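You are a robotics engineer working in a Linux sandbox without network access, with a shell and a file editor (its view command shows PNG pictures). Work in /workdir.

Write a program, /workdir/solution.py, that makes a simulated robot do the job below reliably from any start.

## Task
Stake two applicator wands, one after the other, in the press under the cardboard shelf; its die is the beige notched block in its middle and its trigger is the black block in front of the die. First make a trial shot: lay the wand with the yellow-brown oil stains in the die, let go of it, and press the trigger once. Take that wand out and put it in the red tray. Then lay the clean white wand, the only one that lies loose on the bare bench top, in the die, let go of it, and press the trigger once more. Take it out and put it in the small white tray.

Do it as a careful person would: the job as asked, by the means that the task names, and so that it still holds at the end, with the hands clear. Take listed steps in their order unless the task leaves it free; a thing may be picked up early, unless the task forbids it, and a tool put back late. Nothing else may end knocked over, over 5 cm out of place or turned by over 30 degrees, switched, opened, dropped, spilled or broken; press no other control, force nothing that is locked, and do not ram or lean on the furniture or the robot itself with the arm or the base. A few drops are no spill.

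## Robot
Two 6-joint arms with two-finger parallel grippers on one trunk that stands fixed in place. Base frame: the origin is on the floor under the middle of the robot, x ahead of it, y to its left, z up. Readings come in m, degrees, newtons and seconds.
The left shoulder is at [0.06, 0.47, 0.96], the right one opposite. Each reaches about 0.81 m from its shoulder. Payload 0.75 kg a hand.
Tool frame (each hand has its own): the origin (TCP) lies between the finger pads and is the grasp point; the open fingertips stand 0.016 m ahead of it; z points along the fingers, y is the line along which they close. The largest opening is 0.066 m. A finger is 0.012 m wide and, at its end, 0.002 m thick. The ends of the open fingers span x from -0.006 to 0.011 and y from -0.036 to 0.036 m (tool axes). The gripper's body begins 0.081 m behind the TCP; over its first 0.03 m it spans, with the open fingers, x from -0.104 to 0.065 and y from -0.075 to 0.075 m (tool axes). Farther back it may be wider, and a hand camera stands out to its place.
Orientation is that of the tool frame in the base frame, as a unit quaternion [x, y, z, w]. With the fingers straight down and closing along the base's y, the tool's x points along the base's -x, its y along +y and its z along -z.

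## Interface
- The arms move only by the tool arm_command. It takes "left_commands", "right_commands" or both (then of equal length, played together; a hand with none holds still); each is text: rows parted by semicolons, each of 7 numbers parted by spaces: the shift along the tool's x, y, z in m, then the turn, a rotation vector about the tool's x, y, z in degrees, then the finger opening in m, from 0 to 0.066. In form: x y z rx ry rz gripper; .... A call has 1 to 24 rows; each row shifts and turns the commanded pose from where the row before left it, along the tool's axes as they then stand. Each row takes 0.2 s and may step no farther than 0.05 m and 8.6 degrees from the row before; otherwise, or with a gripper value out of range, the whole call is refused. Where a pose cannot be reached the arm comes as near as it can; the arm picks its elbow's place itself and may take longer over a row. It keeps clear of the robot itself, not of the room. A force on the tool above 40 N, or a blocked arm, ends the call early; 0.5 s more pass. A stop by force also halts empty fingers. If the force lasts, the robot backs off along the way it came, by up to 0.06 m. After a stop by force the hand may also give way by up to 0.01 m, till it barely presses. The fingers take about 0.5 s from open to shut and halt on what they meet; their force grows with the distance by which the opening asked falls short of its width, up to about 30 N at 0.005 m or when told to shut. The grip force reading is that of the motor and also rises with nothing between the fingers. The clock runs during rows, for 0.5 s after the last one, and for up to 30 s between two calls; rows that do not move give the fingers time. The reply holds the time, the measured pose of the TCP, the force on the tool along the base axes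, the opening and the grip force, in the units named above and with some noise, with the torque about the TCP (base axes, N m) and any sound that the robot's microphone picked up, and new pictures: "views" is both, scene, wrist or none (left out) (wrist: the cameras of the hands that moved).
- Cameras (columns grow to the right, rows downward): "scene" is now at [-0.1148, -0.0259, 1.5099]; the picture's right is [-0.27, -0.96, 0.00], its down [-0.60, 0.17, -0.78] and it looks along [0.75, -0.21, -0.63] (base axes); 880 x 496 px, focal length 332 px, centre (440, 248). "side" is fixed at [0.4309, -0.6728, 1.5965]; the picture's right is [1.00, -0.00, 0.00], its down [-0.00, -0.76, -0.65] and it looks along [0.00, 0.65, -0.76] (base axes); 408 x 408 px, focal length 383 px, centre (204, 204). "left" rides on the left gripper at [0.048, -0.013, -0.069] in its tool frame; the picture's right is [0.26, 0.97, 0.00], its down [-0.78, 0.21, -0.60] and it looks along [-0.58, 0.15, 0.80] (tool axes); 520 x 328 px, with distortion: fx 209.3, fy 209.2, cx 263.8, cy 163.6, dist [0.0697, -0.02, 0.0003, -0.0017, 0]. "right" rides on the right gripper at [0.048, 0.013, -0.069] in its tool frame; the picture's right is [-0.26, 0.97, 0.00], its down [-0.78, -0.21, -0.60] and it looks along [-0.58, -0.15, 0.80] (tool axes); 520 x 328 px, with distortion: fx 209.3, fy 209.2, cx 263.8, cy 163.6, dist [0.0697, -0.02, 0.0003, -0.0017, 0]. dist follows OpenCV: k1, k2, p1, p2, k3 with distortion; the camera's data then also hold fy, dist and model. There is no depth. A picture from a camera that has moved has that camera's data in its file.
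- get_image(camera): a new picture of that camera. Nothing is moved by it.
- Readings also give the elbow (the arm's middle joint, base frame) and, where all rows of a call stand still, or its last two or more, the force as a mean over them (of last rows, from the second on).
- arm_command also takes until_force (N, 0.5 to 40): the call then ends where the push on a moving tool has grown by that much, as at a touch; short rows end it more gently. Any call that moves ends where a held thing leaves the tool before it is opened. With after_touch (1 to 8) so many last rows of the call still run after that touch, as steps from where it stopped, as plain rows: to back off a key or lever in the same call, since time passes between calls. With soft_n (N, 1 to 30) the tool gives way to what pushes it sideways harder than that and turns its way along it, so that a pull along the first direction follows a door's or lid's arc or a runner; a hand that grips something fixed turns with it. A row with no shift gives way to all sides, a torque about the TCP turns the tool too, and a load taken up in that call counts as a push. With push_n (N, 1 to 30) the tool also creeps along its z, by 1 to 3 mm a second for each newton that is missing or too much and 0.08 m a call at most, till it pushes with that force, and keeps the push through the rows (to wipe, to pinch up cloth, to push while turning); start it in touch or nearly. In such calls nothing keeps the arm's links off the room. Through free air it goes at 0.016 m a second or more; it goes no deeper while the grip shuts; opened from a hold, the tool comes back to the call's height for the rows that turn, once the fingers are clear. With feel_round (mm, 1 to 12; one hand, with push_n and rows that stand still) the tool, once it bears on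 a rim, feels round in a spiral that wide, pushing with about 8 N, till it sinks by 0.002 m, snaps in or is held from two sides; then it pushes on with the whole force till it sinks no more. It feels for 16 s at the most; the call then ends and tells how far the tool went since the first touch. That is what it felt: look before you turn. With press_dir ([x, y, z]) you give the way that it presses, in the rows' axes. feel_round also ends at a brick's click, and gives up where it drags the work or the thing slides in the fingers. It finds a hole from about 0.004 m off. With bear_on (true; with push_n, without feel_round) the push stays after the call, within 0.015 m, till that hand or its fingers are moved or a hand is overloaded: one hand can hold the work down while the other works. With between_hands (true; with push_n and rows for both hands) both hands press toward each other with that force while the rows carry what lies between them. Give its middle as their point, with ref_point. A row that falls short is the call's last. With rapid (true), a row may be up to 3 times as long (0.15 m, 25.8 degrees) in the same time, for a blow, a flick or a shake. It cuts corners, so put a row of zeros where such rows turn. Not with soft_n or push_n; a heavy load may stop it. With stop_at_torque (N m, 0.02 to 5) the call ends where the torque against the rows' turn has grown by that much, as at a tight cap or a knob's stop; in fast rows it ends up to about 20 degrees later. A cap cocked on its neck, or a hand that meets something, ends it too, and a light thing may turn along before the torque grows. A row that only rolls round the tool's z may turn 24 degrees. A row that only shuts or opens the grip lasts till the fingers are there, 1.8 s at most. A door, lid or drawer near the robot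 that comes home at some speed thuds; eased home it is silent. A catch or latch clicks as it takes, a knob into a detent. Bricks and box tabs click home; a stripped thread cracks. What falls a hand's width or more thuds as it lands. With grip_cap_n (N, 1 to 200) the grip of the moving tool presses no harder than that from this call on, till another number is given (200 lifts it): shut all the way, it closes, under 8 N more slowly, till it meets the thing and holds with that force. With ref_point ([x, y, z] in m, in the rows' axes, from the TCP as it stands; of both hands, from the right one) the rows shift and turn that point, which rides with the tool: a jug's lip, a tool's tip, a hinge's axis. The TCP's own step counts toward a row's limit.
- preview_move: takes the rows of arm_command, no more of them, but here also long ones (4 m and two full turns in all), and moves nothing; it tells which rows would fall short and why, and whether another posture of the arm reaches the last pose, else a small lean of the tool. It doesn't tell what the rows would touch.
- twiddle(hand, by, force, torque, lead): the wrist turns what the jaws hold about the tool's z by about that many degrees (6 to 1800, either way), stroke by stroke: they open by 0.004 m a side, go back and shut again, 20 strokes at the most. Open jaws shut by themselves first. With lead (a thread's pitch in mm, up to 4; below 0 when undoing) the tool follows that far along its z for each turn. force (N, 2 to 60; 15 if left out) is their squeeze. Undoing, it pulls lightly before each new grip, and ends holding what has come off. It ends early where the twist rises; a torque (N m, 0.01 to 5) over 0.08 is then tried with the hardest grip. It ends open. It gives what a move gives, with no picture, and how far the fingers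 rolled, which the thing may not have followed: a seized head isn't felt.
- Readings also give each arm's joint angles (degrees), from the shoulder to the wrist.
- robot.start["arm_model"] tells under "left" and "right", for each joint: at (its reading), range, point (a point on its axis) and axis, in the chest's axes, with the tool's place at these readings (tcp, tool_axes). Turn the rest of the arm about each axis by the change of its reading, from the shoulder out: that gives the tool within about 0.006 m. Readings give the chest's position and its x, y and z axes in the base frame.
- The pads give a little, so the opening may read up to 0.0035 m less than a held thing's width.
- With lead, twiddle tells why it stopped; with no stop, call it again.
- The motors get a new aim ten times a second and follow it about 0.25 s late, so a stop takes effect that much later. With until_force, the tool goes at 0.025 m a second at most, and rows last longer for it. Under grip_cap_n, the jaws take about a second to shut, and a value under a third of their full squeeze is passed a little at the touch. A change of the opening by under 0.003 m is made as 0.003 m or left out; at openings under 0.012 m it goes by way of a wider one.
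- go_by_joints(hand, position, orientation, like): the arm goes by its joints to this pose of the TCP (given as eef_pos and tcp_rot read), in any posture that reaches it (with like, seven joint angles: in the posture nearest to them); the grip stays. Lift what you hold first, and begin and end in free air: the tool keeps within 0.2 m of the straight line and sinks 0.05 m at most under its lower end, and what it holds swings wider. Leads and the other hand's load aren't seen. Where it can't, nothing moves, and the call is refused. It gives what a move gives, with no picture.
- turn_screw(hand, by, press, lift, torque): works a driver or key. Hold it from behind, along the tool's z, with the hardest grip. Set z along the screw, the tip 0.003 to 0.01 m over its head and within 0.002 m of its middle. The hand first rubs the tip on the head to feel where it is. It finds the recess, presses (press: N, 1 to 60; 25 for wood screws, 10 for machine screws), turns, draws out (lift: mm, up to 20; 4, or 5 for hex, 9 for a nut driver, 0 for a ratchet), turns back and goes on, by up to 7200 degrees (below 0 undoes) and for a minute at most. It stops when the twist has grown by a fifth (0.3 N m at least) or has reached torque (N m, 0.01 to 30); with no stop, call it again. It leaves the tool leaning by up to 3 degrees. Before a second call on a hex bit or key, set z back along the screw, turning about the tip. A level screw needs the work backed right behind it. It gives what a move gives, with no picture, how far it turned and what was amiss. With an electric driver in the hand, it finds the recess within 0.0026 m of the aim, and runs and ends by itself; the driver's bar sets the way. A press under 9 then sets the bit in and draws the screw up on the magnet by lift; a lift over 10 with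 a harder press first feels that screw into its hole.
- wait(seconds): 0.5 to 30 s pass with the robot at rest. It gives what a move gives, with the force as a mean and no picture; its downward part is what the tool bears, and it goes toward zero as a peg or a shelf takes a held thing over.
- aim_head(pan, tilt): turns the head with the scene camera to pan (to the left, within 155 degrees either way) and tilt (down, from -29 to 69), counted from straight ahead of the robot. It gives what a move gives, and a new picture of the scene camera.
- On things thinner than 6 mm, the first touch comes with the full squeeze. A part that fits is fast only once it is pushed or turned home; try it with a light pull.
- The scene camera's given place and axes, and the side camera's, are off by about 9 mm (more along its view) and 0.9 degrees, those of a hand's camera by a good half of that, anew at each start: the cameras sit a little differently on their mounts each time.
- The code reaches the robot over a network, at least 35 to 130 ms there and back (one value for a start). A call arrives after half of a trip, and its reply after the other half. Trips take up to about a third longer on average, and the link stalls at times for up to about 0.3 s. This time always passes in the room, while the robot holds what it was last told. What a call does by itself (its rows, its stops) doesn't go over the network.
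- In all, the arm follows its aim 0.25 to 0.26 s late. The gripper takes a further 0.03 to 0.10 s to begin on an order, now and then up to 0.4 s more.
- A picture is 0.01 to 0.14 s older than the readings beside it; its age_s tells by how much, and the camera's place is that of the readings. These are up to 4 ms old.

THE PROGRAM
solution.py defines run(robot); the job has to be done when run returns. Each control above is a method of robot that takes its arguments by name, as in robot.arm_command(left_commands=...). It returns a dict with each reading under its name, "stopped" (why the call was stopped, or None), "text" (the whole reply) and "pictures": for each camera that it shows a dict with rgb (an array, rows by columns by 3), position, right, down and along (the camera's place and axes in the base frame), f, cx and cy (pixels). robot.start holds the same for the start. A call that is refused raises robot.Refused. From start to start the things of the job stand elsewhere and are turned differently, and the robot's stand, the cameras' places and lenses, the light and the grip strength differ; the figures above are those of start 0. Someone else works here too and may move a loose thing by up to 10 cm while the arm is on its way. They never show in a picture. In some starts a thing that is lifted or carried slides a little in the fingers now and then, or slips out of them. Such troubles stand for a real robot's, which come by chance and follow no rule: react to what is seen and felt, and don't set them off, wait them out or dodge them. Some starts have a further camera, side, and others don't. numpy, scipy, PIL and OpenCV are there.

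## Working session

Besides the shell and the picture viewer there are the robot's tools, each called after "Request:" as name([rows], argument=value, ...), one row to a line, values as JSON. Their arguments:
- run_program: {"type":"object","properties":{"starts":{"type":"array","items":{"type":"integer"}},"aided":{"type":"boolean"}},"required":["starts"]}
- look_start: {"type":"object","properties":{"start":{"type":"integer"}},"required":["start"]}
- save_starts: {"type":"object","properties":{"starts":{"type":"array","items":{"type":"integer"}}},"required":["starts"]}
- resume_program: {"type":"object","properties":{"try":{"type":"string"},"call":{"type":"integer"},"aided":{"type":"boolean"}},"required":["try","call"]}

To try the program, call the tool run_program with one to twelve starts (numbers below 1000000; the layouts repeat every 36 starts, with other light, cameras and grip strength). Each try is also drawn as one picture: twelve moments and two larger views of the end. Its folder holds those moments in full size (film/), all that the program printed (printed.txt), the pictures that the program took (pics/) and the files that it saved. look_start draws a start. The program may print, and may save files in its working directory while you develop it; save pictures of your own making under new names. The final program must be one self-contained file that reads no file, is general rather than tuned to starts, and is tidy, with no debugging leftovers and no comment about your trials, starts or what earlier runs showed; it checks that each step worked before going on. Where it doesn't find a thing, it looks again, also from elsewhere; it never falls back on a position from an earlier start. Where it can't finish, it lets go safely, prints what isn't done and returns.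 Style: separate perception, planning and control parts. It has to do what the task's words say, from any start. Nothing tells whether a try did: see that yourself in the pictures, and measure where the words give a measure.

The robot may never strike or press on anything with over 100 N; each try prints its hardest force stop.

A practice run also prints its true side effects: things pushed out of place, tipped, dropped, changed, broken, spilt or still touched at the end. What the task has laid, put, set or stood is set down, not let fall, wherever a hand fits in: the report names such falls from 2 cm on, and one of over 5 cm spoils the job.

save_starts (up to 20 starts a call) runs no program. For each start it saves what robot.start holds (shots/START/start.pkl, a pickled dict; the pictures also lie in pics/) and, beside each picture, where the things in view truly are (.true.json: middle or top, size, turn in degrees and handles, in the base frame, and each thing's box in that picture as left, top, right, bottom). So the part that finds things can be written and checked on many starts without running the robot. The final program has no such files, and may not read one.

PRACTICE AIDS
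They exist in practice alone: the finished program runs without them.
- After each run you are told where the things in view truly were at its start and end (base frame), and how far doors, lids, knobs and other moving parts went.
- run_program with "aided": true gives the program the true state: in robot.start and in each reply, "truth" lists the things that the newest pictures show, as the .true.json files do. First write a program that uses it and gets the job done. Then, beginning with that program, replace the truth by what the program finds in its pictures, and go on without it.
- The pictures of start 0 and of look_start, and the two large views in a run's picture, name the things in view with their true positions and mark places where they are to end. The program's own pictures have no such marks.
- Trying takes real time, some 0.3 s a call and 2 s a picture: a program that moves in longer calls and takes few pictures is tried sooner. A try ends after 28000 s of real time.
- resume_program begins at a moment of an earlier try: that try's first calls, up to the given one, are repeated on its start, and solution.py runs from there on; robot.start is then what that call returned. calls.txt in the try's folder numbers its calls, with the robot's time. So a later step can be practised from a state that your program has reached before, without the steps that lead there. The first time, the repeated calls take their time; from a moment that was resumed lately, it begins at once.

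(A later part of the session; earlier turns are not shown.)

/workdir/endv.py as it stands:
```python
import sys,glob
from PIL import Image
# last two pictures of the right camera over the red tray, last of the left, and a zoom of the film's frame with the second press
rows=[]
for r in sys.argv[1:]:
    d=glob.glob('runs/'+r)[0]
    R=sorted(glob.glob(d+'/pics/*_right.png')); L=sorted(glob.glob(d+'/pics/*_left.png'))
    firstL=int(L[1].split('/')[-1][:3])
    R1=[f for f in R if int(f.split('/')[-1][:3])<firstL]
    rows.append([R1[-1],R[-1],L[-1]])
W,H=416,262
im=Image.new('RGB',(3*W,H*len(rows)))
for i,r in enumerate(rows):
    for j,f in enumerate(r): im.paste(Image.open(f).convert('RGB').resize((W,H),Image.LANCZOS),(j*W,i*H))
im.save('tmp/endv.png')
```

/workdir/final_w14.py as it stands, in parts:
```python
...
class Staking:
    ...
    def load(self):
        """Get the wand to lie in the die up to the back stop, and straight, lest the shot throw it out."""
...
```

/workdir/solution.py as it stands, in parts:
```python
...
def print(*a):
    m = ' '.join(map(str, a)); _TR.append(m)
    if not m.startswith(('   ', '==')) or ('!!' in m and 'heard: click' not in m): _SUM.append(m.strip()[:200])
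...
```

```bash
cd /workdir && cp final_w14.py solution.py && python - <<'E'
import pickle,numpy as np
L=pickle.load(open('runs/062_start73789/log.pkl','rb'))
for e in L:
    if 'r' in e and (98<=e['n']<=132 or 228<=e['n']<=286):
        r=e['r']; T={t['name']:t for t in r.get('truth') or []}
        tr=T.get('middle press trigger',{}).get('now'); pin=T.get('staking pin',{}).get('now')
        side='left' if 'left_commands' in e.get('args',{}) else 'right'
        if (tr and tr>0.0001) or 'click' in r['text']:
            print(e['n'],side[0],round(r['time'],1),'trig %.2f'%(tr*1000),'pin',pin,'z %.1f'%(r[side+'_eef_pos'][2]*1000),'click'*('click' in r['text']))
E
grep -n "lift_off" runs/062_start73789/trace.txt; awk '/left take_from_die/,/lay_in_tray/' runs/062_start73789/trace.txt | cut -c1-170
```

```text
104 r 181.3 trig 3.00 pin 0.005 z 799.9 click
105 r 182.5 trig 1.90 pin 0.005 z 801.3 
106 r 183.7 trig 0.70 pin -0.0 z 802.8 
256 r 432.5 trig 3.00 pin 0.0049 z 799.9 click
257 r 433.7 trig 0.70 pin -0.0 z 802.3 
258 r 434.9 trig 0.20 pin -0.0 z 802.8 
280 l 466.5 trig 0.30 pin -0.0 z 806.2 
281 l 467.5 trig 0.30 pin -0.0 z 806.2 
35:   #32 lift_off(2) got [0.5 0.6 2.2] e85
45:   #44 lift_off(2) got [1.5 1.  3.5] e102
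65:   #71 lift_off(3) got [0.8 0.9 2.3] e122
88:   #90 lift_off(2) got [0.8 1.3 3.1] e62
103:   #108 lift_off(4) got [0.9 2.3 8.2] e69
105:   #110 lift_off(2) got [1.2 0.8 4.6] e69
129:   #133 lift_off(3) got [0.2 0.2 2. ] e61
150:   #148 lift_off(1) got [1.6 0.  2. ] e51
196:   #185 lift_off(1) got [ 0.5 -1.3  2.1] e98
206:   #198 lift_off(2) got [0.6 0.1 4.1] e76
225:   #219 lift_off(2) got [ 0.7 -0.1  3.1] e109
248:   #238 lift_off(1) got [ 0.5 -1.3  2.5] e38
270:   #260 lift_off(4) got [1.1 3.2 9.3] e69
272:   #262 lift_off(2) got [1.6 0.4 4.7] e69
295:   #283 lift_off(2) got [ 0.3 -1.7  6.2] e37
315:   #301 lift_off(2) got [ 1.  -0.4  1.6] e91
== left take_from_die #268
   #271 slide(1) ([-22.6   3.   78. ] y-1 p35 r-4) err [ 1.4 -2.   4.5] rot 0.5 e37
   #272 press q0.67 tool ([-21.4   0.9  82. ] y-1 p35 r-4)
   #272 lying q0.81 ([-14.    0.6  46. ] h-0.8 d0.1) true [ 2  0 46] err [ 0.5  0.4 -0.1] tilt 90 intool [-14.7  -2.5  33.6]
   #273 creep ask [ -1.1   1.5 -12. ] got [ -2.    2.6 -15. ]
   #274 creep ask [ 0.9 -1.4 -2. ] got [-0.1 -0.1 -3.6]
   #274 sink(2) ([-22.5   2.1  65. ] y-1 p35 r-4) err [-1.   1.3 -1.6] rot 0.9 e37
   #275 press q0.65 tool ([-23.2   3.4  63.6] y-1 p34 r-3)
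   #275 lying q0.87 ([-14.    0.6  46. ] h-0.8 d0.2) true [ 2  0 46] err [ 0.5  0.4 -0.1] tilt 90 intool [-2.5  1.6 19.9]
   #276 creep ask [ 0.6 -1.8 -6.4] got [ 1.3 -2.7 -4.3]
   #277 creep ask [-0.7  0.7 -3.5] got [-0.3 -0.1 -1.6]
   #278 creep ask [-0.4  0.8 -2.5] got [-0.2  0.3 -1.6]
   #278 sink(3) ([-22.5   1.4  55. ] y-1 p35 r-4) err [ 0.2 -0.5  1.1] rot 0.1 e38
   #279 press q0.63 tool ([-22.4   1.2  55.8] y-1 p35 r-4)
   #279 lying q0.83 ([-14.    0.6  45.9] h-0.8 d0.1) true [ 2  0 46] err [ 0.5  0.4 -0.1] tilt 90 intool [ 1.3 -0.3 12.9]
   #281 fingers -> 17.4 force 8.0
   #283 lift_off(2) got [ 0.3 -1.7  6.2] e37
   #284 slide(1) ([-22.6   2.   99.7] y-1 p35 r-4) err [ 0.3 -0.9  3.7] rot 0.3 e35
   #285 held q0.96 ([-13.4  -0.   94.5] h-0.9 d0.1) true [ 2  0 95] err [ 1.1 -0.3 -0.6] tilt 90 intool [ 1.6  0.  13. ]
== left lay_in_tray #285
```

Request:
run_program(starts=[73947,73986,74025,74064,74103,74140,74179,74217,74256,74295,74336,74375])

```text
start 73947: the program ran to its end; ended at 556 s after 312 calls; force stops 0; side effects: none; picture: runs/063_start73947/film.png
truly, at the start (base frame, m): oil-stained wand middle [0.515, -0.297, 0.759], turned 0.0 degrees; middle press die top [0.535, 0.007, 0.787], turned -90.0 degrees; middle press trigger middle [0.524, -0.005, 0.785], slid to -0.0 (shut 0.0, open 0.003); reject tray middle [0.656, -0.408, 0.767], turned 82.0 degrees; applicator wand middle [0.544, 0.316, 0.759], turned -71.0 degrees; weighing tray middle [0.65, 0.385, 0.76], turned 0.0 degrees; staking pin middle [0.561, 0.061, 0.796], slid to -0.0 (shut 0.0, open 0.006); flocked tip middle [0.511, 0.305, 0.759], turned -71.0 degrees; staking pin middle [0.561, -0.072, 0.796], slid to -0.0 (shut 0.0, open 0.006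); masking tape roll middle [0.654, 0.258, 0.803], turned -20.0 degrees; wide tape roll middle [0.653, 0.256, 0.772], turned -70.0 degrees; wand stem middle [0.746, 0.169, 0.905], turned 128.0 degrees; square bottle cap middle [0.535, 0.427, 0.763], turned -42.0 degrees; wand stem middle [0.758, 0.12, 0.905], turned 118.0 degrees; wand stem middle [0.746, 0.052, 0.905], turned 146.0 degrees; wand stem middle [0.744, 0.145, 0.905], turned -72.0 degrees
truly, at the end (base frame, m): middle press die top [0.535, 0.007, 0.787], turned -90.0 degrees; middle press trigger middle [0.524, -0.005, 0.785], slid to -0.0 (shut 0.0, open 0.003); reject tray middle [0.656, -0.408, 0.767], turned 82.0 degrees; applicator wand middle [0.645, 0.385, 0.762], turned -105.0 degrees; weighing tray middle [0.65, 0.385, 0.76], turned 0.0 degrees; square bottle cap middle [0.535, 0.427, 0.763], turned -42.0 degrees; masking tape roll middle [0.654, 0.258, 0.803], turned -20.0 degrees; wide tape roll middle [0.653, 0.256, 0.772], turned -70.0 degrees; staking pin middle [0.561, 0.061, 0.796], slid to -0.0 (shut 0.0, open 0.006); flocked tip middle [0.679, 0.378, 0.758], turned -106.0 degrees; wand stem middle [0.746, 0.169, 0.905], turned 128.0 degrees; fan head middle [0.592, 0.622, 0.878], turned to -0.0 degrees (shut 0.0, open 45.0); tissue pack middle [0.667, 0.502, 0.767], turned -8.0 degrees; wand stem middle [0.744, 0.145, 0.905], turned -72.0 degrees; wand stem middle [0.758, 0.12, 0.905], turned 118.0 degrees; fan switch middle [0.61, 0.598, 0.773], slid to 0.0 (shut 0.0, open 0.012)
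truly, parts that move: middle press trigger slides from 0 (shut) to 3 (open) mm: -0 at the start, -0 to 3 on the way, -0 at the end; staking pin slides from 0 (shut) to 6 (open) mm: -0 at the start, -0 to 4.9 on the way, -0 at the end; fan head turns from 0 (shut) to 45 (open) degrees: -0 at the start, -0 to -0 on the way, -0 at the end; fan rotor turns from 0 (shut) to 360 (open) degrees: 0 at the start, 0 to 0 on the way, 0 at the end; middle press air lever turns from 90 (shut) to 0 (open) degrees: 0 at the start, 0 to 0 on the way, 0 at the end; fan switch slides from 0 (shut) to 12 (open) mm: 0 at the start, 0 to 0 on the way, 0 at the end
both wands are staked and in their trays

start 73986: the program ran to its end; ended at 548 s after 307 calls; force stops 0; side effects: none; picture: runs/063_start73986/film.png
truly, at the start (base frame, m): oil-stained wand middle [0.465, -0.297, 0.759], turned 0.0 degrees; middle press die top [0.485, 0.007, 0.787], turned -90.0 degrees; middle press trigger middle [0.474, -0.005, 0.785], slid to -0.0 (shut 0.0, open 0.003); reject tray middle [0.602, -0.394, 0.767], turned 112.0 degrees; applicator wand middle [0.495, 0.316, 0.759], turned -71.0 degrees; weighing tray middle [0.6, 0.385, 0.76], turned 0.0 degrees; staking pin middle [0.511, -0.072, 0.796], slid to -0.0 (shut 0.0, open 0.006); flocked tip middle [0.461, 0.305, 0.759], turned -71.0 degrees; wand stem middle [0.696, 0.169, 0.905], turned 128.0 degrees; masking tape roll middle [0.604, 0.258, 0.803], turned -20.0 degrees; wand stem middle [0.708, 0.119, 0.905], turned 118.0 degrees; wand stem middle [0.694, 0.145, 0.905], turned -72.0 degrees; wand stem middle [0.696, 0.052, 0.905], turned 146.0 degrees; wide tape roll middle [0.603, 0.256, 0.772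], turned -70.0 degrees
truly, at the end (base frame, m): oil-stained wand middle [0.601, -0.346, 0.762], turned -99.0 degrees; middle press die top [0.485, 0.007, 0.787], turned -90.0 degrees; middle press trigger middle [0.474, -0.005, 0.785], slid to -0.0 (shut 0.0, open 0.003); reject tray middle [0.602, -0.394, 0.767], turned 112.0 degrees; applicator wand middle [0.595, 0.385, 0.763], turned 86.0 degrees; weighing tray middle [0.6, 0.385, 0.76], turned 0.0 degrees; square bottle cap middle [0.485, 0.427, 0.763], turned -42.0 degrees; masking tape roll middle [0.604, 0.258, 0.803], turned -20.0 degrees; wide tape roll middle [0.603, 0.256, 0.772], turned -70.0 degrees; staking pin middle [0.511, 0.061, 0.796], slid to -0.0 (shut 0.0, open 0.006); flocked tip middle [0.63, 0.382, 0.763], turned 87.0 degrees; wand stem middle [0.696, 0.169, 0.905], turned 128.0 degrees; fan head middle [0.542, 0.622, 0.878], turned to -0.0 degrees (shut 0.0, open 45.0); fan rotor middle [0.542, 0.628, 0.88], turned to 0.0 degrees (shut 0.0, open 360.0); wand stem middle [0.694, 0.145, 0.905], turned -72.0 degrees; tissue pack middle [0.617, 0.502, 0.767], turned -8.0 degrees
truly, parts that move: middle press trigger slides from 0 (shut) to 3 (open) mm: -0 at the start, -0 to 3 on the way, -0 at the end; staking pin slides from 0 (shut) to 6 (open) mm: -0 at the start, -0 to 4.9 on the way, -0 at the end; fan head turns from 0 (shut) to 45 (open) degrees: -0 at the start, -0 to -0 on the way, -0 at the end; fan rotor turns from 0 (shut) to 360 (open) degrees: 0 at the start, 0 to 0 on the way, 0 at the end; middle press air lever turns from 90 (shut) to 0 (open) degrees: 0 at the start, 0 to 0 on the way, 0 at the end; fan switch slides from 0 (shut) to 12 (open) mm: 0 at the start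, 0 to 0 on the way, 0 at the end
both wands are staked and in their trays

start 74025: the program ran to its end; ended at 635 s after 331 calls; force stops 0; side effects: none; picture: runs/063_start74025/film.png
truly, at the start (base frame, m): oil-stained wand middle [0.465, -0.347, 0.759], turned 0.0 degrees; middle press die top [0.485, -0.043, 0.787], turned -90.0 degrees; middle press trigger middle [0.474, -0.055, 0.785], slid to -0.0 (shut 0.0, open 0.003); reject tray middle [0.581, -0.401, 0.767], turned -31.0 degrees; applicator wand middle [0.495, 0.266, 0.759], turned -71.0 degrees; weighing tray middle [0.6, 0.335, 0.76], turned 0.0 degrees; staking pin middle [0.511, -0.122, 0.796], slid to -0.0 (shut 0.0, open 0.006); staking pin middle [0.511, 0.011, 0.796], slid to -0.0 (shut 0.0, open 0.006); flocked tip middle [0.465, -0.382, 0.759], turned 0.0 degrees; wand stem middle [0.696, 0.002, 0.905], turned 146.0 degrees; masking tape roll middle [0.604, 0.208, 0.803], turned -20.0 degrees; wand stem middle [0.696, 0.119, 0.905], turned 128.0 degrees; wand stem middle [0.721, 0.001, 0.905], turned 178.0 degrees; wand stem middle [0.708, 0.069, 0.905], turned 118.0 degrees; wide tape roll middle [0.603, 0.206, 0.772], turned -70.0 degrees; wand stem middle [0.694, 0.095, 0.905], turned -72.0 degrees
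truly, at the end (base frame, m): oil-stained wand middle [0.586, -0.395, 0.762], turned 105.0 degrees; middle press die top [0.485, -0.043, 0.787], turned -90.0 degrees; middle press trigger middle [0.474, -0.055, 0.785], slid to -0.0 (shut 0.0, open 0.003); reject tray middle [0.581, -0.401, 0.767], turned -31.0 degrees; applicator wand middle [0.598, 0.337, 0.762], turned -101.0 degrees; weighing tray middle [0.6, 0.335, 0.76], turned 0.0 degrees; square bottle cap middle [0.485, 0.377, 0.763], turned -42.0 degrees; masking tape roll middle [0.604, 0.208, 0.803], turned -20.0 degrees; wide tape roll middle [0.603, 0.206, 0.772], turned -70.0 degrees; staking pin middle [0.511, 0.011, 0.796], slid to -0.0 (shut 0.0, open 0.006); wand stem middle [0.696, 0.119, 0.905], turned 128.0 degrees; flocked tip middle [0.632, 0.333, 0.758], turned -100.0 degrees; fan head middle [0.542, 0.572, 0.878], turned to -0.0 degrees (shut 0.0, open 45.0); wand stem middle [0.694, 0.095, 0.905], turned -72.0 degrees; tissue pack middle [0.617, 0.452, 0.767], turned -8.0 degrees; wand stem middle [0.708, 0.069, 0.905], turned 118.0 degrees
truly, parts that move: middle press trigger slides from 0 (shut) to 3 (open) mm: -0 at the start, -0 to 3 on the way, -0 at the end; staking pin slides from 0 (shut) to 6 (open) mm: -0 at the start, -0 to 4.9 on the way, -0 at the end; fan head turns from 0 (shut) to 45 (open) degrees: -0 at the start, -0 to -0 on the way, -0 at the end; fan rotor turns from 0 (shut) to 360 (open) degrees: 0 at the start, 0 to 0 on the way, 0 at the end; middle press air lever turns from 90 (shut) to 0 (open) degrees: 0 at the start, 0 to 0 on the way, 0 at the end; fan switch slides from 0 (shut) to 12 (open) mm: 0 at the start, 0 to 0 on the way, 0 at the end; stapler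 arm turns from 0 (shut) to 9 (open) degrees: -0 at the start, -0 to -0 on the way, -0 at the end
both wands are staked and in their trays

start 74064: the program ran to its end; ended at 562 s after 308 calls; force stops 0; side effects: none; picture: runs/063_start74064/film.png
truly, at the start (base frame, m): oil-stained wand middle [0.465, -0.347, 0.759], turned 0.0 degrees; middle press die top [0.485, -0.043, 0.787], turned -90.0 degrees; middle press trigger middle [0.474, -0.055, 0.785], slid to -0.0 (shut 0.0, open 0.003); reject tray middle [0.579, -0.437, 0.767], turned -120.0 degrees; applicator wand middle [0.494, 0.266, 0.759], turned -71.0 degrees; weighing tray middle [0.6, 0.335, 0.76], turned 0.0 degrees; staking pin middle [0.511, -0.122, 0.796], slid to -0.0 (shut 0.0, open 0.006); staking pin middle [0.511, 0.011, 0.796], slid to -0.0 (shut 0.0, open 0.006); flocked tip middle [0.465, -0.382, 0.759], turned 0.0 degrees; flocked tip middle [0.461, 0.255, 0.759], turned -71.0 degrees; masking tape roll middle [0.604, 0.208, 0.803], turned -20.0 degrees; wand stem middle [0.696, 0.119, 0.905], turned 128.0 degrees; wide tape roll middle [0.603, 0.206, 0.772], turned -70.0 degrees; wand stem middle [0.708, 0.07, 0.905], turned 118.0 degrees; wand stem middle [0.694, 0.095, 0.905], turned -72.0 degrees; wand stem middle [0.696, 0.002, 0.905], turned 146.0 degrees
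truly, at the end (base frame, m): oil-stained wand middle [0.573, -0.438, 0.762], turned -107.0 degrees; middle press die top [0.485, -0.043, 0.787], turned -90.0 degrees; middle press trigger middle [0.474, -0.055, 0.785], slid to -0.0 (shut 0.0, open 0.003); reject tray middle [0.579, -0.437, 0.767], turned -120.0 degrees; applicator wand middle [0.592, 0.328, 0.762], turned 75.0 degrees; weighing tray middle [0.6, 0.335, 0.76], turned 0.0 degrees; square bottle cap middle [0.485, 0.377, 0.763], turned -42.0 degrees; masking tape roll middle [0.604, 0.208, 0.803], turned -20.0 degrees; wide tape roll middle [0.603, 0.206, 0.772], turned -70.0 degrees; staking pin middle [0.511, 0.011, 0.796], slid to -0.0 (shut 0.0, open 0.006); flocked tip middle [0.625, 0.316, 0.758], turned 75.0 degrees; wand stem middle [0.696, 0.119, 0.905], turned 128.0 degrees; fan head middle [0.542, 0.572, 0.878], turned to -0.0 degrees (shut 0.0, open 45.0); fan rotor middle [0.542, 0.578, 0.88], turned to 0.0 degrees (shut 0.0, open 360.0); tissue pack middle [0.617, 0.452, 0.767], turned -8.0 degrees; wand stem middle [0.694, 0.095, 0.905], turned -72.0 degrees
truly, parts that move: middle press trigger slides from 0 (shut) to 3 (open) mm: -0 at the start, -0 to 3 on the way, -0 at the end; staking pin slides from 0 (shut) to 6 (open) mm: -0 at the start, -0 to 4.9 on the way, -0 at the end; fan head turns from 0 (shut) to 45 (open) degrees: -0 at the start, -0 to -0 on the way, -0 at the end; fan rotor turns from 0 (shut) to 360 (open) degrees: 0 at the start, 0 to 0 on the way, 0 at the end; middle press air lever turns from 90 (shut) to 0 (open) degrees: 0 at the start, 0 to 0 on the way, 0 at the end; fan switch slides from 0 (shut) to 12 (open) mm: 0 at the start, 0 to 0 on the way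, 0 at the end
both wands are staked and in their trays

start 74103: the program ran to its end; ended at 553 s after 315 calls; force stops 0; side effects: none; picture: runs/063_start74103/film.png
truly, at the start (base frame, m): oil-stained wand middle [0.515, -0.297, 0.759], turned 0.0 degrees; middle press die top [0.535, 0.007, 0.787], turned -90.0 degrees; middle press trigger middle [0.524, -0.005, 0.785], slid to -0.0 (shut 0.0, open 0.003); reject tray middle [0.716, -0.408, 0.767], turned 14.0 degrees; applicator wand middle [0.544, 0.316, 0.759], turned -71.0 degrees; weighing tray middle [0.65, 0.385, 0.76], turned 0.0 degrees; flocked tip middle [0.511, 0.305, 0.759], turned -71.0 degrees; masking tape roll middle [0.654, 0.258, 0.803], turned -20.0 degrees; staking pin middle [0.561, -0.072, 0.796], slid to -0.0 (shut 0.0, open 0.006); wide tape roll middle [0.653, 0.256, 0.772], turned -70.0 degrees; wand stem middle [0.746, 0.169, 0.905], turned 128.0 degrees; square bottle cap middle [0.535, 0.427, 0.763], turned -42.0 degrees; wand stem middle [0.758, 0.12, 0.905], turned 118.0 degrees; wand stem middle [0.744, 0.145, 0.905], turned -72.0 degrees; wand stem middle [0.746, 0.052, 0.905], turned 146.0 degrees; wand stem middle [0.771, 0.051, 0.905], turned 178.0 degrees
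truly, at the end (base frame, m): oil-stained wand middle [0.723, -0.425, 0.762], turned 113.0 degrees; middle press die top [0.535, 0.007, 0.787], turned -90.0 degrees; middle press trigger middle [0.524, -0.005, 0.785], slid to -0.0 (shut 0.0, open 0.003); reject tray middle [0.716, -0.408, 0.767], turned 14.0 degrees; applicator wand middle [0.641, 0.378, 0.763], turned -99.0 degrees; weighing tray middle [0.65, 0.385, 0.76], turned 0.0 degrees; square bottle cap middle [0.535, 0.427, 0.763], turned -42.0 degrees; masking tape roll middle [0.654, 0.258, 0.803], turned -20.0 degrees; wide tape roll middle [0.653, 0.256, 0.772], turned -70.0 degrees; staking pin middle [0.561, 0.061, 0.796], slid to -0.0 (shut 0.0, open 0.006); flocked tip middle [0.675, 0.373, 0.763], turned -98.0 degrees; wand stem middle [0.746, 0.169, 0.905], turned 128.0 degrees; fan head middle [0.592, 0.622, 0.878], turned to -0.0 degrees (shut 0.0, open 45.0); fan rotor middle [0.592, 0.628, 0.88], turned to 0.0 degrees (shut 0.0, open 360.0); tissue pack middle [0.667, 0.502, 0.767], turned -8.0 degrees; wand stem middle [0.744, 0.145, 0.905], turned -72.0 degrees
truly, parts that move: middle press trigger slides from 0 (shut) to 3 (open) mm: -0 at the start, -0 to 3 on the way, -0 at the end; staking pin slides from 0 (shut) to 6 (open) mm: -0 at the start, -0 to 4.9 on the way, -0 at the end; fan head turns from 0 (shut) to 45 (open) degrees: -0 at the start, -0 to -0 on the way, -0 at the end; fan rotor turns from 0 (shut) to 360 (open) degrees: 0 at the start, 0 to 0 on the way, 0 at the end; middle press air lever turns from 90 (shut) to 0 (open) degrees: 0 at the start, 0 to 0 on the way, 0 at the end; fan switch slides from 0 (shut) to 12 (open) mm: 0 at the start, 0 to 0 on the way,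 0 at the end
both wands are staked and in their trays

start 74140: the program ran to its end; ended at 554 s after 308 calls; force stops 0; side effects: none; picture: runs/063_start74140/film.png
truly, at the start (base frame, m): oil-stained wand middle [0.465, -0.347, 0.759], turned 0.0 degrees; middle press die top [0.485, -0.043, 0.787], turned -90.0 degrees; middle press trigger middle [0.474, -0.055, 0.785], slid to -0.0 (shut 0.0, open 0.003); reject tray middle [0.569, -0.374, 0.767], turned 93.0 degrees; applicator wand middle [0.495, 0.266, 0.759], turned -71.0 degrees; weighing tray middle [0.6, 0.335, 0.76], turned 0.0 degrees; staking pin middle [0.511, -0.122, 0.796], slid to -0.0 (shut 0.0, open 0.006); flocked tip middle [0.465, -0.382, 0.759], turned 0.0 degrees; flocked tip middle [0.461, 0.255, 0.759], turned -71.0 degrees; wand stem middle [0.696, 0.002, 0.905], turned 146.0 degrees; masking tape roll middle [0.604, 0.208, 0.803], turned -20.0 degrees; wand stem middle [0.721, 0.001, 0.905], turned 178.0 degrees; wand stem middle [0.696, 0.119, 0.905], turned 128.0 degrees; wand stem middle [0.708, 0.069, 0.905], turned 118.0 degrees; cardboard sheet middle [0.737, -0.012, 0.892], turned -90.0 degrees; plastic bag middle [0.731, 0.011, 0.912]
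truly, at the end (base frame, m): oil-stained wand middle [0.568, -0.368, 0.763], turned -175.0 degrees; middle press die top [0.485, -0.043, 0.787], turned -90.0 degrees; middle press trigger middle [0.474, -0.055, 0.785], slid to -0.0 (shut 0.0, open 0.003); reject tray middle [0.569, -0.374, 0.767], turned 93.0 degrees; applicator wand middle [0.588, 0.335, 0.763], turned 91.0 degrees; weighing tray middle [0.6, 0.335, 0.76], turned 0.0 degrees; square bottle cap middle [0.485, 0.377, 0.763], turned -42.0 degrees; masking tape roll middle [0.604, 0.208, 0.803], turned -20.0 degrees; wide tape roll middle [0.603, 0.206, 0.772], turned -70.0 degrees; staking pin middle [0.511, 0.011, 0.796], slid to -0.0 (shut 0.0, open 0.006); flocked tip middle [0.623, 0.336, 0.763], turned 92.0 degrees; wand stem middle [0.696, 0.119, 0.905], turned 128.0 degrees; fan head middle [0.542, 0.572, 0.878], turned to -0.0 degrees (shut 0.0, open 45.0); fan rotor middle [0.542, 0.578, 0.88], turned to 0.0 degrees (shut 0.0, open 360.0); wand stem middle [0.694, 0.095, 0.905], turned -72.0 degrees; tissue pack middle [0.617, 0.452, 0.767], turned -8.0 degrees
truly, parts that move: middle press trigger slides from 0 (shut) to 3 (open) mm: -0 at the start, -0 to 3 on the way, -0 at the end; staking pin slides from 0 (shut) to 6 (open) mm: -0 at the start, -0 to 6 on the way, -0 at the end; fan head turns from 0 (shut) to 45 (open) degrees: -0 at the start, -0 to -0 on the way, -0 at the end; fan rotor turns from 0 (shut) to 360 (open) degrees: 0 at the start, 0 to 0 on the way, 0 at the end; middle press air lever turns from 90 (shut) to 0 (open) degrees: 0 at the start, 0 to 0 on the way, 0 at the end; fan switch slides from 0 (shut) to 12 (open) mm: 0 at the start, 0 to 0 on the way, 0 at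 the end
both wands are staked and in their trays

start 74179: the program ran to its end; ended at 639 s after 322 calls; force stops 0; side effects: none; picture: runs/063_start74179/film.png
truly, at the start (base frame, m): oil-stained wand middle [0.465, -0.347, 0.759], turned 0.0 degrees; middle press die top [0.485, -0.043, 0.787], turned -90.0 degrees; middle press trigger middle [0.474, -0.055, 0.785], slid to -0.0 (shut 0.0, open 0.003); reject tray middle [0.635, -0.352, 0.767], turned 81.0 degrees; applicator wand middle [0.495, 0.266, 0.759], turned -71.0 degrees; weighing tray middle [0.6, 0.335, 0.76], turned 0.0 degrees; flocked tip middle [0.465, -0.382, 0.759], turned 0.0 degrees; staking pin middle [0.511, 0.011, 0.796], slid to -0.0 (shut 0.0, open 0.006); flocked tip middle [0.461, 0.255, 0.759], turned -71.0 degrees; wand stem middle [0.696, 0.002, 0.905], turned 146.0 degrees; wand stem middle [0.721, 0.001, 0.905], turned 178.0 degrees; middle press air lever middle [0.736, -0.368, 0.794], turned to 0.0 degrees (shut 90.0, open 0.0); masking tape roll middle [0.604, 0.208, 0.803], turned -20.0 degrees; cardboard sheet middle [0.737, -0.012, 0.892], turned -90.0 degrees; wand stem middle [0.696, 0.119, 0.905], turned 128.0 degrees; cardboard sheet middle [0.737, -0.01, 0.885], turned -91.0 degrees
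truly, at the end (base frame, m): oil-stained wand middle [0.645, -0.349, 0.762], turned 168.0 degrees; middle press die top [0.485, -0.043, 0.787], turned -90.0 degrees; middle press trigger middle [0.474, -0.055, 0.785], slid to -0.0 (shut 0.0, open 0.003); reject tray middle [0.635, -0.352, 0.767], turned 81.0 degrees; applicator wand middle [0.592, 0.326, 0.762], turned -116.0 degrees; weighing tray middle [0.6, 0.335, 0.76], turned 0.0 degrees; square bottle cap middle [0.485, 0.377, 0.763], turned -42.0 degrees; masking tape roll middle [0.604, 0.208, 0.803], turned -20.0 degrees; wide tape roll middle [0.603, 0.206, 0.772], turned -70.0 degrees; staking pin middle [0.511, 0.011, 0.796], slid to -0.0 (shut 0.0, open 0.006); flocked tip middle [0.627, 0.321, 0.758], turned -116.0 degrees; wand stem middle [0.696, 0.119, 0.905], turned 128.0 degrees; fan head middle [0.542, 0.572, 0.878], turned to -0.0 degrees (shut 0.0, open 45.0); tissue pack middle [0.617, 0.452, 0.767], turned -8.0 degrees; wand stem middle [0.694, 0.095, 0.905], turned -72.0 degrees; wand stem middle [0.708, 0.069, 0.905], turned 118.0 degrees
truly, parts that move: middle press trigger slides from 0 (shut) to 3 (open) mm: -0 at the start, -0 to 3 on the way, -0 at the end; staking pin slides from 0 (shut) to 6 (open) mm: -0 at the start, -0 to 4.9 on the way, -0 at the end; middle press air lever turns from 90 (shut) to 0 (open) degrees: 0 at the start, 0 to 0 on the way, 0 at the end; fan head turns from 0 (shut) to 45 (open) degrees: -0 at the start, -0 to -0 on the way, -0 at the end; fan rotor turns from 0 (shut) to 360 (open) degrees: 0 at the start, 0 to 0 on the way, 0 at the end; fan switch slides from 0 (shut) to 12 (open) mm: 0 at the start, 0 to 0 on the way, 0 at the end
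both wands are staked and in their trays

start 74217: the program ran to its end; ended at 597 s after 340 calls; force stops 0; side effects: none; picture: runs/063_start74217/film.png
truly, at the start (base frame, m): oil-stained wand middle [0.465, -0.347, 0.759], turned 0.0 degrees; middle press die top [0.485, -0.043, 0.787], turned -90.0 degrees; middle press trigger middle [0.474, -0.055, 0.785], slid to -0.0 (shut 0.0, open 0.003); reject tray middle [0.617, -0.434, 0.767], turned -3.0 degrees; applicator wand middle [0.495, 0.266, 0.759], turned -71.0 degrees; weighing tray middle [0.6, 0.335, 0.76], turned 0.0 degrees; staking pin middle [0.511, -0.122, 0.796], slid to -0.0 (shut 0.0, open 0.006); staking pin middle [0.511, 0.011, 0.796], slid to -0.0 (shut 0.0, open 0.006); flocked tip middle [0.461, 0.255, 0.759], turned -71.0 degrees; masking tape roll middle [0.604, 0.208, 0.803], turned -20.0 degrees; wand stem middle [0.696, 0.119, 0.905], turned 128.0 degrees; wand stem middle [0.696, 0.002, 0.905], turned 146.0 degrees
truly, at the end (base frame, m): oil-stained wand middle [0.612, -0.442, 0.762], turned 105.0 degrees; middle press die top [0.485, -0.043, 0.787], turned -90.0 degrees; middle press trigger middle [0.474, -0.055, 0.785], slid to -0.0 (shut 0.0, open 0.003); reject tray middle [0.617, -0.434, 0.767], turned -3.0 degrees; applicator wand middle [0.594, 0.33, 0.763], turned 71.0 degrees; weighing tray middle [0.6, 0.335, 0.76], turned 0.0 degrees; square bottle cap middle [0.485, 0.377, 0.763], turned -42.0 degrees; masking tape roll middle [0.604, 0.208, 0.803], turned -20.0 degrees; wide tape roll middle [0.603, 0.206, 0.772], turned -70.0 degrees; staking pin middle [0.511, 0.011, 0.796], slid to -0.0 (shut 0.0, open 0.006); flocked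 tip middle [0.627, 0.318, 0.763], turned 71.0 degrees; wand stem middle [0.696, 0.119, 0.905], turned 128.0 degrees; fan head middle [0.542, 0.572, 0.878], turned to -0.0 degrees (shut 0.0, open 45.0); fan rotor middle [0.542, 0.578, 0.88], turned to 0.0 degrees (shut 0.0, open 360.0); tissue pack middle [0.617, 0.452, 0.767], turned -8.0 degrees; wand stem middle [0.694, 0.095, 0.905], turned -72.0 degrees
truly, parts that move: middle press trigger slides from 0 (shut) to 3 (open) mm: -0 at the start, -0 to 3 on the way, -0 at the end; staking pin slides from 0 (shut) to 6 (open) mm: -0 at the start, -0 to 4.9 on the way, -0 at the end; fan head turns from 0 (shut) to 45 (open) degrees: -0 at the start, -0 to -0 on the way, -0 at the end; fan rotor turns from 0 (shut) to 360 (open) degrees: 0 at the start, 0 to 0 on the way, 0 at the end; middle press air lever turns from 90 (shut) to 0 (open) degrees: 0 at the start, 0 to 0 on the way, 0 at the end; fan switch slides from 0 (shut) to 12 (open) mm: 0 at the start, 0 to 0 on the way, 0 at the end
both wands are staked and in their trays

start 74256: the program ran to its end; ended at 527 s after 309 calls; force stops 0; side effects: none; picture: runs/063_start74256/film.png
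truly, at the start (base frame, m): oil-stained wand middle [0.465, -0.347, 0.759], turned 0.0 degrees; middle press die top [0.485, -0.043, 0.787], turned -90.0 degrees; middle press trigger middle [0.474, -0.055, 0.785], slid to -0.0 (shut 0.0, open 0.003); reject tray middle [0.629, -0.419, 0.767], turned 39.0 degrees; applicator wand middle [0.495, 0.266, 0.759], turned -71.0 degrees; weighing tray middle [0.6, 0.335, 0.76], turned 0.0 degrees; flocked tip middle [0.461, 0.255, 0.759], turned -71.0 degrees; flocked tip middle [0.465, -0.382, 0.759], turned 0.0 degrees; masking tape roll middle [0.604, 0.208, 0.803], turned -20.0 degrees; wand stem middle [0.696, 0.119, 0.905], turned 128.0 degrees; wide tape roll middle [0.603, 0.206, 0.772], turned -70.0 degrees; wand stem middle [0.708, 0.069, 0.905], turned 118.0 degrees; square bottle cap middle [0.485, 0.377, 0.763], turned -42.0 degrees; wand stem middle [0.694, 0.095, 0.905], turned -72.0 degrees; wand stem middle [0.696, 0.002, 0.905], turned 146.0 degrees; wand stem middle [0.721, 0.001, 0.905], turned 178.0 degrees
truly, at the end (base frame, m): oil-stained wand middle [0.63, -0.409, 0.763], turned 91.0 degrees; middle press die top [0.485, -0.043, 0.787], turned -90.0 degrees; middle press trigger middle [0.474, -0.055, 0.785], slid to -0.0 (shut 0.0, open 0.003); reject tray middle [0.629, -0.419, 0.767], turned 39.0 degrees; applicator wand middle [0.589, 0.344, 0.763], turned 91.0 degrees; weighing tray middle [0.6, 0.335, 0.76], turned 0.0 degrees; square bottle cap middle [0.485, 0.377, 0.763], turned -42.0 degrees; masking tape roll middle [0.604, 0.208, 0.803], turned -20.0 degrees; wide tape roll middle [0.603, 0.206, 0.772], turned -70.0 degrees; staking pin middle [0.511, 0.011, 0.796], slid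 to -0.0 (shut 0.0, open 0.006); flocked tip middle [0.624, 0.344, 0.763], turned 92.0 degrees; fan head middle [0.542, 0.572, 0.878], turned to -0.0 degrees (shut 0.0, open 45.0); wand stem middle [0.696, 0.119, 0.905], turned 128.0 degrees; fan rotor middle [0.542, 0.578, 0.88], turned to 0.0 degrees (shut 0.0, open 360.0); tissue pack middle [0.617, 0.452, 0.767], turned -8.0 degrees; wand stem middle [0.694, 0.095, 0.905], turned -72.0 degrees
truly, parts that move: middle press trigger slides from 0 (shut) to 3 (open) mm: -0 at the start, -0 to 3 on the way, -0 at the end; fan head turns from 0 (shut) to 45 (open) degrees: -0 at the start, -0 to -0 on the way, -0 at the end; fan rotor turns from 0 (shut) to 360 (open) degrees: 0 at the start, 0 to 0 on the way, 0 at the end; staking pin slides from 0 (shut) to 6 (open) mm: -0 at the start, -0 to 4.9 on the way, -0 at the end; middle press air lever turns from 90 (shut) to 0 (open) degrees: 0 at the start, 0 to 0 on the way, 0 at the end; fan switch slides from 0 (shut) to 12 (open) mm: 0 at the start, 0 to 0 on the way, 0 at the end
both wands are staked and in their trays

start 74295: the program ran to its end; ended at 572 s after 335 calls; force stops 0; side effects: none; picture: runs/063_start74295/film.png
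truly, at the start (base frame, m): oil-stained wand middle [0.465, -0.297, 0.759], turned 0.0 degrees; middle press die top [0.485, 0.007, 0.787], turned -90.0 degrees; middle press trigger middle [0.474, -0.005, 0.785], slid to -0.0 (shut 0.0, open 0.003); reject tray middle [0.588, -0.399, 0.767], turned -78.0 degrees; applicator wand middle [0.495, 0.316, 0.759], turned -71.0 degrees; weighing tray middle [0.6, 0.385, 0.76], turned 0.0 degrees; staking pin middle [0.511, 0.061, 0.796], slid to -0.0 (shut 0.0, open 0.006); staking pin middle [0.511, -0.072, 0.796], slid to -0.0 (shut 0.0, open 0.006); flocked tip middle [0.461, 0.305, 0.759], turned -71.0 degrees; masking tape roll middle [0.604, 0.258, 0.803], turned -20.0 degrees; wand stem middle [0.696, 0.169, 0.905], turned 128.0 degrees; flocked tip middle [0.465, -0.332, 0.759], turned 0.0 degrees; wide tape roll middle [0.603, 0.256, 0.772], turned -70.0 degrees; wand stem middle [0.708, 0.119, 0.905], turned 118.0 degrees; wand stem middle [0.696, 0.052, 0.905], turned 146.0 degrees; wand stem middle [0.694, 0.145, 0.905], turned -72.0 degrees
truly, at the end (base frame, m): oil-stained wand middle [0.58, -0.375, 0.763], turned 63.0 degrees; middle press die top [0.485, 0.007, 0.787], turned -90.0 degrees; middle press trigger middle [0.474, -0.005, 0.785], slid to -0.0 (shut 0.0, open 0.003); reject tray middle [0.588, -0.399, 0.767], turned -78.0 degrees; applicator wand middle [0.586, 0.379, 0.762], turned -127.0 degrees; weighing tray middle [0.6, 0.385, 0.76], turned 0.0 degrees; square bottle cap middle [0.485, 0.427, 0.763], turned -42.0 degrees; masking tape roll middle [0.604, 0.258, 0.803], turned -20.0 degrees; staking pin middle [0.511, -0.072, 0.796], slid to -0.0 (shut 0.0, open 0.006); wide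 tape roll middle [0.603, 0.256, 0.772], turned -70.0 degrees; staking pin middle [0.511, 0.061, 0.796], slid to -0.0 (shut 0.0, open 0.006); flocked tip middle [0.619, 0.368, 0.758], turned -127.0 degrees; wand stem middle [0.696, 0.169, 0.905], turned 128.0 degrees; fan head middle [0.542, 0.622, 0.878], turned to -0.0 degrees (shut 0.0, open 45.0); fan rotor middle [0.542, 0.628, 0.88], turned to 0.0 degrees (shut 0.0, open 360.0); wand stem middle [0.694, 0.145, 0.905], turned -72.0 degrees
truly, parts that move: middle press trigger slides from 0 (shut) to 3 (open) mm: -0 at the start, -0 to 3 on the way, -0 at the end; staking pin slides from 0 (shut) to 6 (open) mm: -0 at the start, -0 to 4.9 on the way, -0 at the end; fan head turns from 0 (shut) to 45 (open) degrees: -0 at the start, -0 to -0 on the way, -0 at the end; fan rotor turns from 0 (shut) to 360 (open) degrees: 0 at the start, 0 to 0 on the way, 0 at the end; middle press air lever turns from 90 (shut) to 0 (open) degrees: 0 at the start, 0 to 0 on the way, 0 at the end; fan switch slides from 0 (shut) to 12 (open) mm: 0 at the start, 0 to 0 on the way, 0 at the end
both wands are staked and in their trays

start 74336: the program ran to its end; ended at 595 s after 387 calls; force stops 0; side effects: none; picture: runs/063_start74336/film.png
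truly, at the start (base frame, m): oil-stained wand middle [0.515, -0.297, 0.759], turned 0.0 degrees; middle press die top [0.535, 0.007, 0.787], turned -90.0 degrees; middle press trigger middle [0.524, -0.005, 0.785], slid to -0.0 (shut 0.0, open 0.003); reject tray middle [0.629, -0.424, 0.767], turned 80.0 degrees; applicator wand middle [0.544, 0.316, 0.759], turned -71.0 degrees; weighing tray middle [0.65, 0.385, 0.76], turned 0.0 degrees; staking pin middle [0.561, -0.072, 0.796], slid to -0.0 (shut 0.0, open 0.006); staking pin middle [0.561, 0.061, 0.796], slid to -0.0 (shut 0.0, open 0.006); flocked tip middle [0.511, 0.305, 0.759], turned -71.0 degrees; masking tape roll middle [0.654, 0.258, 0.803], turned -20.0 degrees; wand stem middle [0.746, 0.052, 0.905], turned 146.0 degrees; wand stem middle [0.746, 0.169, 0.905], turned 128.0 degrees; wide tape roll middle [0.653, 0.256, 0.772], turned -70.0 degrees
truly, at the end (base frame, m): oil-stained wand middle [0.629, -0.4, 0.763], turned 38.0 degrees; middle press die top [0.535, 0.007, 0.787], turned -90.0 degrees; middle press trigger middle [0.524, -0.005, 0.785], slid to -0.0 (shut 0.0, open 0.003); reject tray middle [0.629, -0.424, 0.767], turned 80.0 degrees; applicator wand middle [0.644, 0.38, 0.762], turned -122.0 degrees; weighing tray middle [0.65, 0.385, 0.76], turned 0.0 degrees; square bottle cap middle [0.535, 0.427, 0.763], turned -42.0 degrees; masking tape roll middle [0.654, 0.258, 0.803], turned -20.0 degrees; wide tape roll middle [0.653, 0.256, 0.772], turned -70.0 degrees; staking pin middle [0.561, 0.061, 0.796], slid to -0.0 (shut 0.0, open 0.006); flocked tip middle [0.678, 0.372, 0.758], turned -124.0 degrees; wand stem middle [0.746, 0.169, 0.905], turned 128.0 degrees;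 fan head middle [0.592, 0.622, 0.878], turned to -0.0 degrees (shut 0.0, open 45.0); fan rotor middle [0.592, 0.628, 0.88], turned to 0.0 degrees (shut 0.0, open 360.0); wand stem middle [0.744, 0.145, 0.905], turned -72.0 degrees; tissue pack middle [0.667, 0.502, 0.767], turned -8.0 degrees
truly, parts that move: middle press trigger slides from 0 (shut) to 3 (open) mm: -0 at the start, -0 to 3 on the way, -0 at the end; staking pin slides from 0 (shut) to 6 (open) mm: -0 at the start, -0 to 4.9 on the way, -0 at the end; fan head turns from 0 (shut) to 45 (open) degrees: -0 at the start, -0 to -0 on the way, -0 at the end; fan rotor turns from 0 (shut) to 360 (open) degrees: 0 at the start, 0 to 0 on the way, 0 at the end; middle press air lever turns from 90 (shut) to 0 (open) degrees: 0 at the start, 0 to 0 on the way, 0 at the end; fan switch slides from 0 (shut) to 12 (open) mm: 0 at the start, 0 to 0 on the way, 0 at the end
both wands are staked and in their trays

start 74375: the program ran to its end; ended at 598 s after 354 calls; force stops 0; side effects: none; picture: runs/063_start74375/film.png
truly, at the start (base frame, m): oil-stained wand middle [0.515, -0.297, 0.759], turned 0.0 degrees; middle press die top [0.535, 0.007, 0.787], turned -90.0 degrees; middle press trigger middle [0.524, -0.005, 0.785], slid to -0.0 (shut 0.0, open 0.003); reject tray middle [0.656, -0.373, 0.767], turned 4.0 degrees; applicator wand middle [0.545, 0.316, 0.759], turned -71.0 degrees; weighing tray middle [0.65, 0.385, 0.76], turned 0.0 degrees; masking tape roll middle [0.654, 0.258, 0.803], turned -20.0 degrees; wide tape roll middle [0.653, 0.256, 0.772], turned -70.0 degrees; wand stem middle [0.746, 0.169, 0.905], turned 128.0 degrees; square bottle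 cap middle [0.535, 0.427, 0.763], turned -42.0 degrees; wand stem middle [0.758, 0.119, 0.905], turned 118.0 degrees; wand stem middle [0.744, 0.145, 0.905], turned -72.0 degrees; wand stem middle [0.746, 0.052, 0.905], turned 146.0 degrees; wand stem middle [0.771, 0.051, 0.905], turned 178.0 degrees; plastic bag middle [0.781, 0.061, 0.912]; wand stem middle [0.802, 0.097, 0.905], turned 86.0 degrees
truly, at the end (base frame, m): oil-stained wand middle [0.662, -0.374, 0.763], turned 90.0 degrees; middle press die top [0.535, 0.007, 0.787], turned -90.0 degrees; middle press trigger middle [0.524, -0.005, 0.785], slid to -0.0 (shut 0.0, open 0.003); reject tray middle [0.656, -0.373, 0.767], turned 4.0 degrees; applicator wand middle [0.643, 0.378, 0.763], turned 70.0 degrees; weighing tray middle [0.65, 0.385, 0.76], turned 0.0 degrees; square bottle cap middle [0.535, 0.427, 0.763], turned -42.0 degrees; masking tape roll middle [0.654, 0.258, 0.803], turned -20.0 degrees; wide tape roll middle [0.653, 0.256, 0.772], turned -70.0 degrees; flocked tip middle [0.676, 0.366, 0.763], turned 71.0 degrees; wand stem middle [0.746, 0.169, 0.905], turned 128.0 degrees; fan head middle [0.592, 0.622, 0.878], turned to -0.0 degrees (shut 0.0, open 45.0); fan rotor middle [0.592, 0.628, 0.88], turned to 0.0 degrees (shut 0.0, open 360.0); wand stem middle [0.744, 0.145, 0.905], turned -72.0 degrees; tissue pack middle [0.667, 0.502, 0.767], turned -8.0 degrees; wand stem middle [0.758, 0.119, 0.905], turned 118.0 degrees
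truly, parts that move: middle press trigger slides from 0 (shut) to 3 (open) mm: -0 at the start, -0 to 3 on the way, -0 at the end; fan head turns from 0 (shut) to 45 (open) degrees: -0 at the start, -0 to -0 on the way, -0 at the end; fan rotor turns from 0 (shut) to 360 (open) degrees: 0 at the start, 0 to 0 on the way, 0 at the end; staking pin slides from 0 (shut) to 6 (open) mm: -0 at the start, -0 to 6 on the way, -0 at the end; middle press air lever turns from 90 (shut) to 0 (open) degrees: 0 at the start, 0 to 0 on the way, 0 at the end; fan switch slides from 0 (shut) to 12 (open) mm: 0 at the start, 0 to 0 on the way, 0 at the end
both wands are staked and in their trays
```

```bash
cd /workdir && cmp solution.py final_w14.py && cmp solution.py runs/063_start74375/solution.py && echo same; python endv.py 063_start73947 063_start73986 063_start74025 063_start74064 063_start74103 063_start74140 && cp tmp/endv.png tmp/endv_a.png && python endv.py 063_start74179 063_start74217 063_start74256 063_start74295 063_start74336 063_start74375 && cp tmp/endv.png tmp/endv_b.png; for s in 063_start74140 063_start74375 063_start74336 063_start73986; do echo $s; ls runs/$s/pics/*.png | xargs -n1 basename | sed 's/.png//; s/_right/R/; s/_left/L/; s/_scene/S/; s/_side/D/' | tr '\n' ' '; echo; done; grep -nE "open\(|truth|pickle|import |start[0-9 ]|trial|practice" solution.py
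```

```text
same
063_start74140
000L 000R 000S 000D 009R 012R 014R 017R 020R 023R 025R 030R 034R 037R 045R 065R 067R 072R 078R 082R 089R 093R 095R 101R 104R 118R 120R 125R 142R 146R 151R 154R 161R 163R 167R 183R 188R 194L 196L 199L 201L 203L 206L 208L 212L 217L 221L 226L 247L 249L 253L 257L 260L 265L 267L 269L 276L 280L 289L 293R 297R 313L 317L 321L 325L 330L 332L 334L 348L 350L 
063_start74375
000L 000R 000S 000D 009R 010R 011R 012R 013R 014R 016R 019R 020R 021R 022R 023R 026R 027R 030R 031R 034R 035R 038R 040R 045R 049R 054R 063R 085R 087R 092R 097R 098R 099R 100R 101R 102R 106R 107R 116R 117R 118R 120R 122R 125R 130R 134R 148R 151R 155R 174R 179R 183R 186R 195R 198R 199R 200R 201R 202R 203R 204R 206R 223R 224R 226R 232L 233L 235L 236L 239L 241L 243L 244L 248L 250L 251L 255L 260L 263L 268L 284L 287L 288L 289L 293L 297L 300L 306L 308L 310L 313L 316L 329L 332R 336R 356L 360L 363L 366L 372L 375L 379L 395L 399L 
063_start74336
000L 000R 000S 000D 009R 012R 014R 017R 020R 023R 025R 030R 034R 037R 044R 064R 067R 072R 076R 080R 086R 088R 091R 095R 100R 112R 114R 119R 135R 139R 144R 147R 153R 155R 158R 171R 173R 179L 182L 183L 184L 185L 187L 189L 190L 191L 194L 195L 196L 197L 198L 199L 200L 201L 204L 206L 207L 208L 209L 210L 214L 220L 221L 222L 223L 226L 227L 234L 235L 236L 237L 238L 239L 240L 241L 261L 263L 264L 265L 266L 267L 268L 269L 273L 278L 279L 280L 281L 282L 283L 287L 288L 289L 290L 291L 292L 293L 294L 301L 302L 303L 304L 305L 306L 307L 308L 310L 312L 315L 319L 328L 331R 336R 351L 355L 357L 360L 366L 367L 368L 369L 370L 372L 373L 374L 376L 377L 378L 379L 380L 381L 382L 383L 388L 389L 390L 391L 392L 393L 394L 395L 414L 415L 416L 417L 418L 419L 420L 421L 425L 426L 427L 428L 429L 430L 432L 433L 
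063_start73986
000L 000R 000S 000D 009R 012R 014R 017R 020R 023R 025R 030R 035R 039R 046R 065R 067R 072R 076R 079R 087R 089R 092R 095R 100R 110R 113R 117R 132R 137R 142R 145R 150R 153R 156R 171R 173R 179L 182L 184L 186L 189L 192L 194L 198L 203L 209L 215L 239L 241L 245L 249L 252L 259L 261L 263L 267L 272L 282L 286R 290R 305L 309L 312L 315L 324L 326L 331L 346L 351L 
10:import contextlib
11:import functools
12:import itertools
13:from collections import namedtuple
15:import cv2
16:import numpy as np
17:from numpy.linalg import inv, norm
18:from scipy.spatial.transform import Rotation
165:    return np.c_[start + np.outer(share, run), np.tile(run / norm(run), (count, 1))]
535:        free = np.eye(36)[block.start if block in (MOUNT, HELD) else 0:block.stop]
545:            def misses(trial):
546:                found = view.project(transform(self.seen(view, block, trial), points))
1108:        start = inverse(self.side, self.command)
1109:        aims = [forward(self.side, start + step * share) for share in (0.5, 1, 1)]
```

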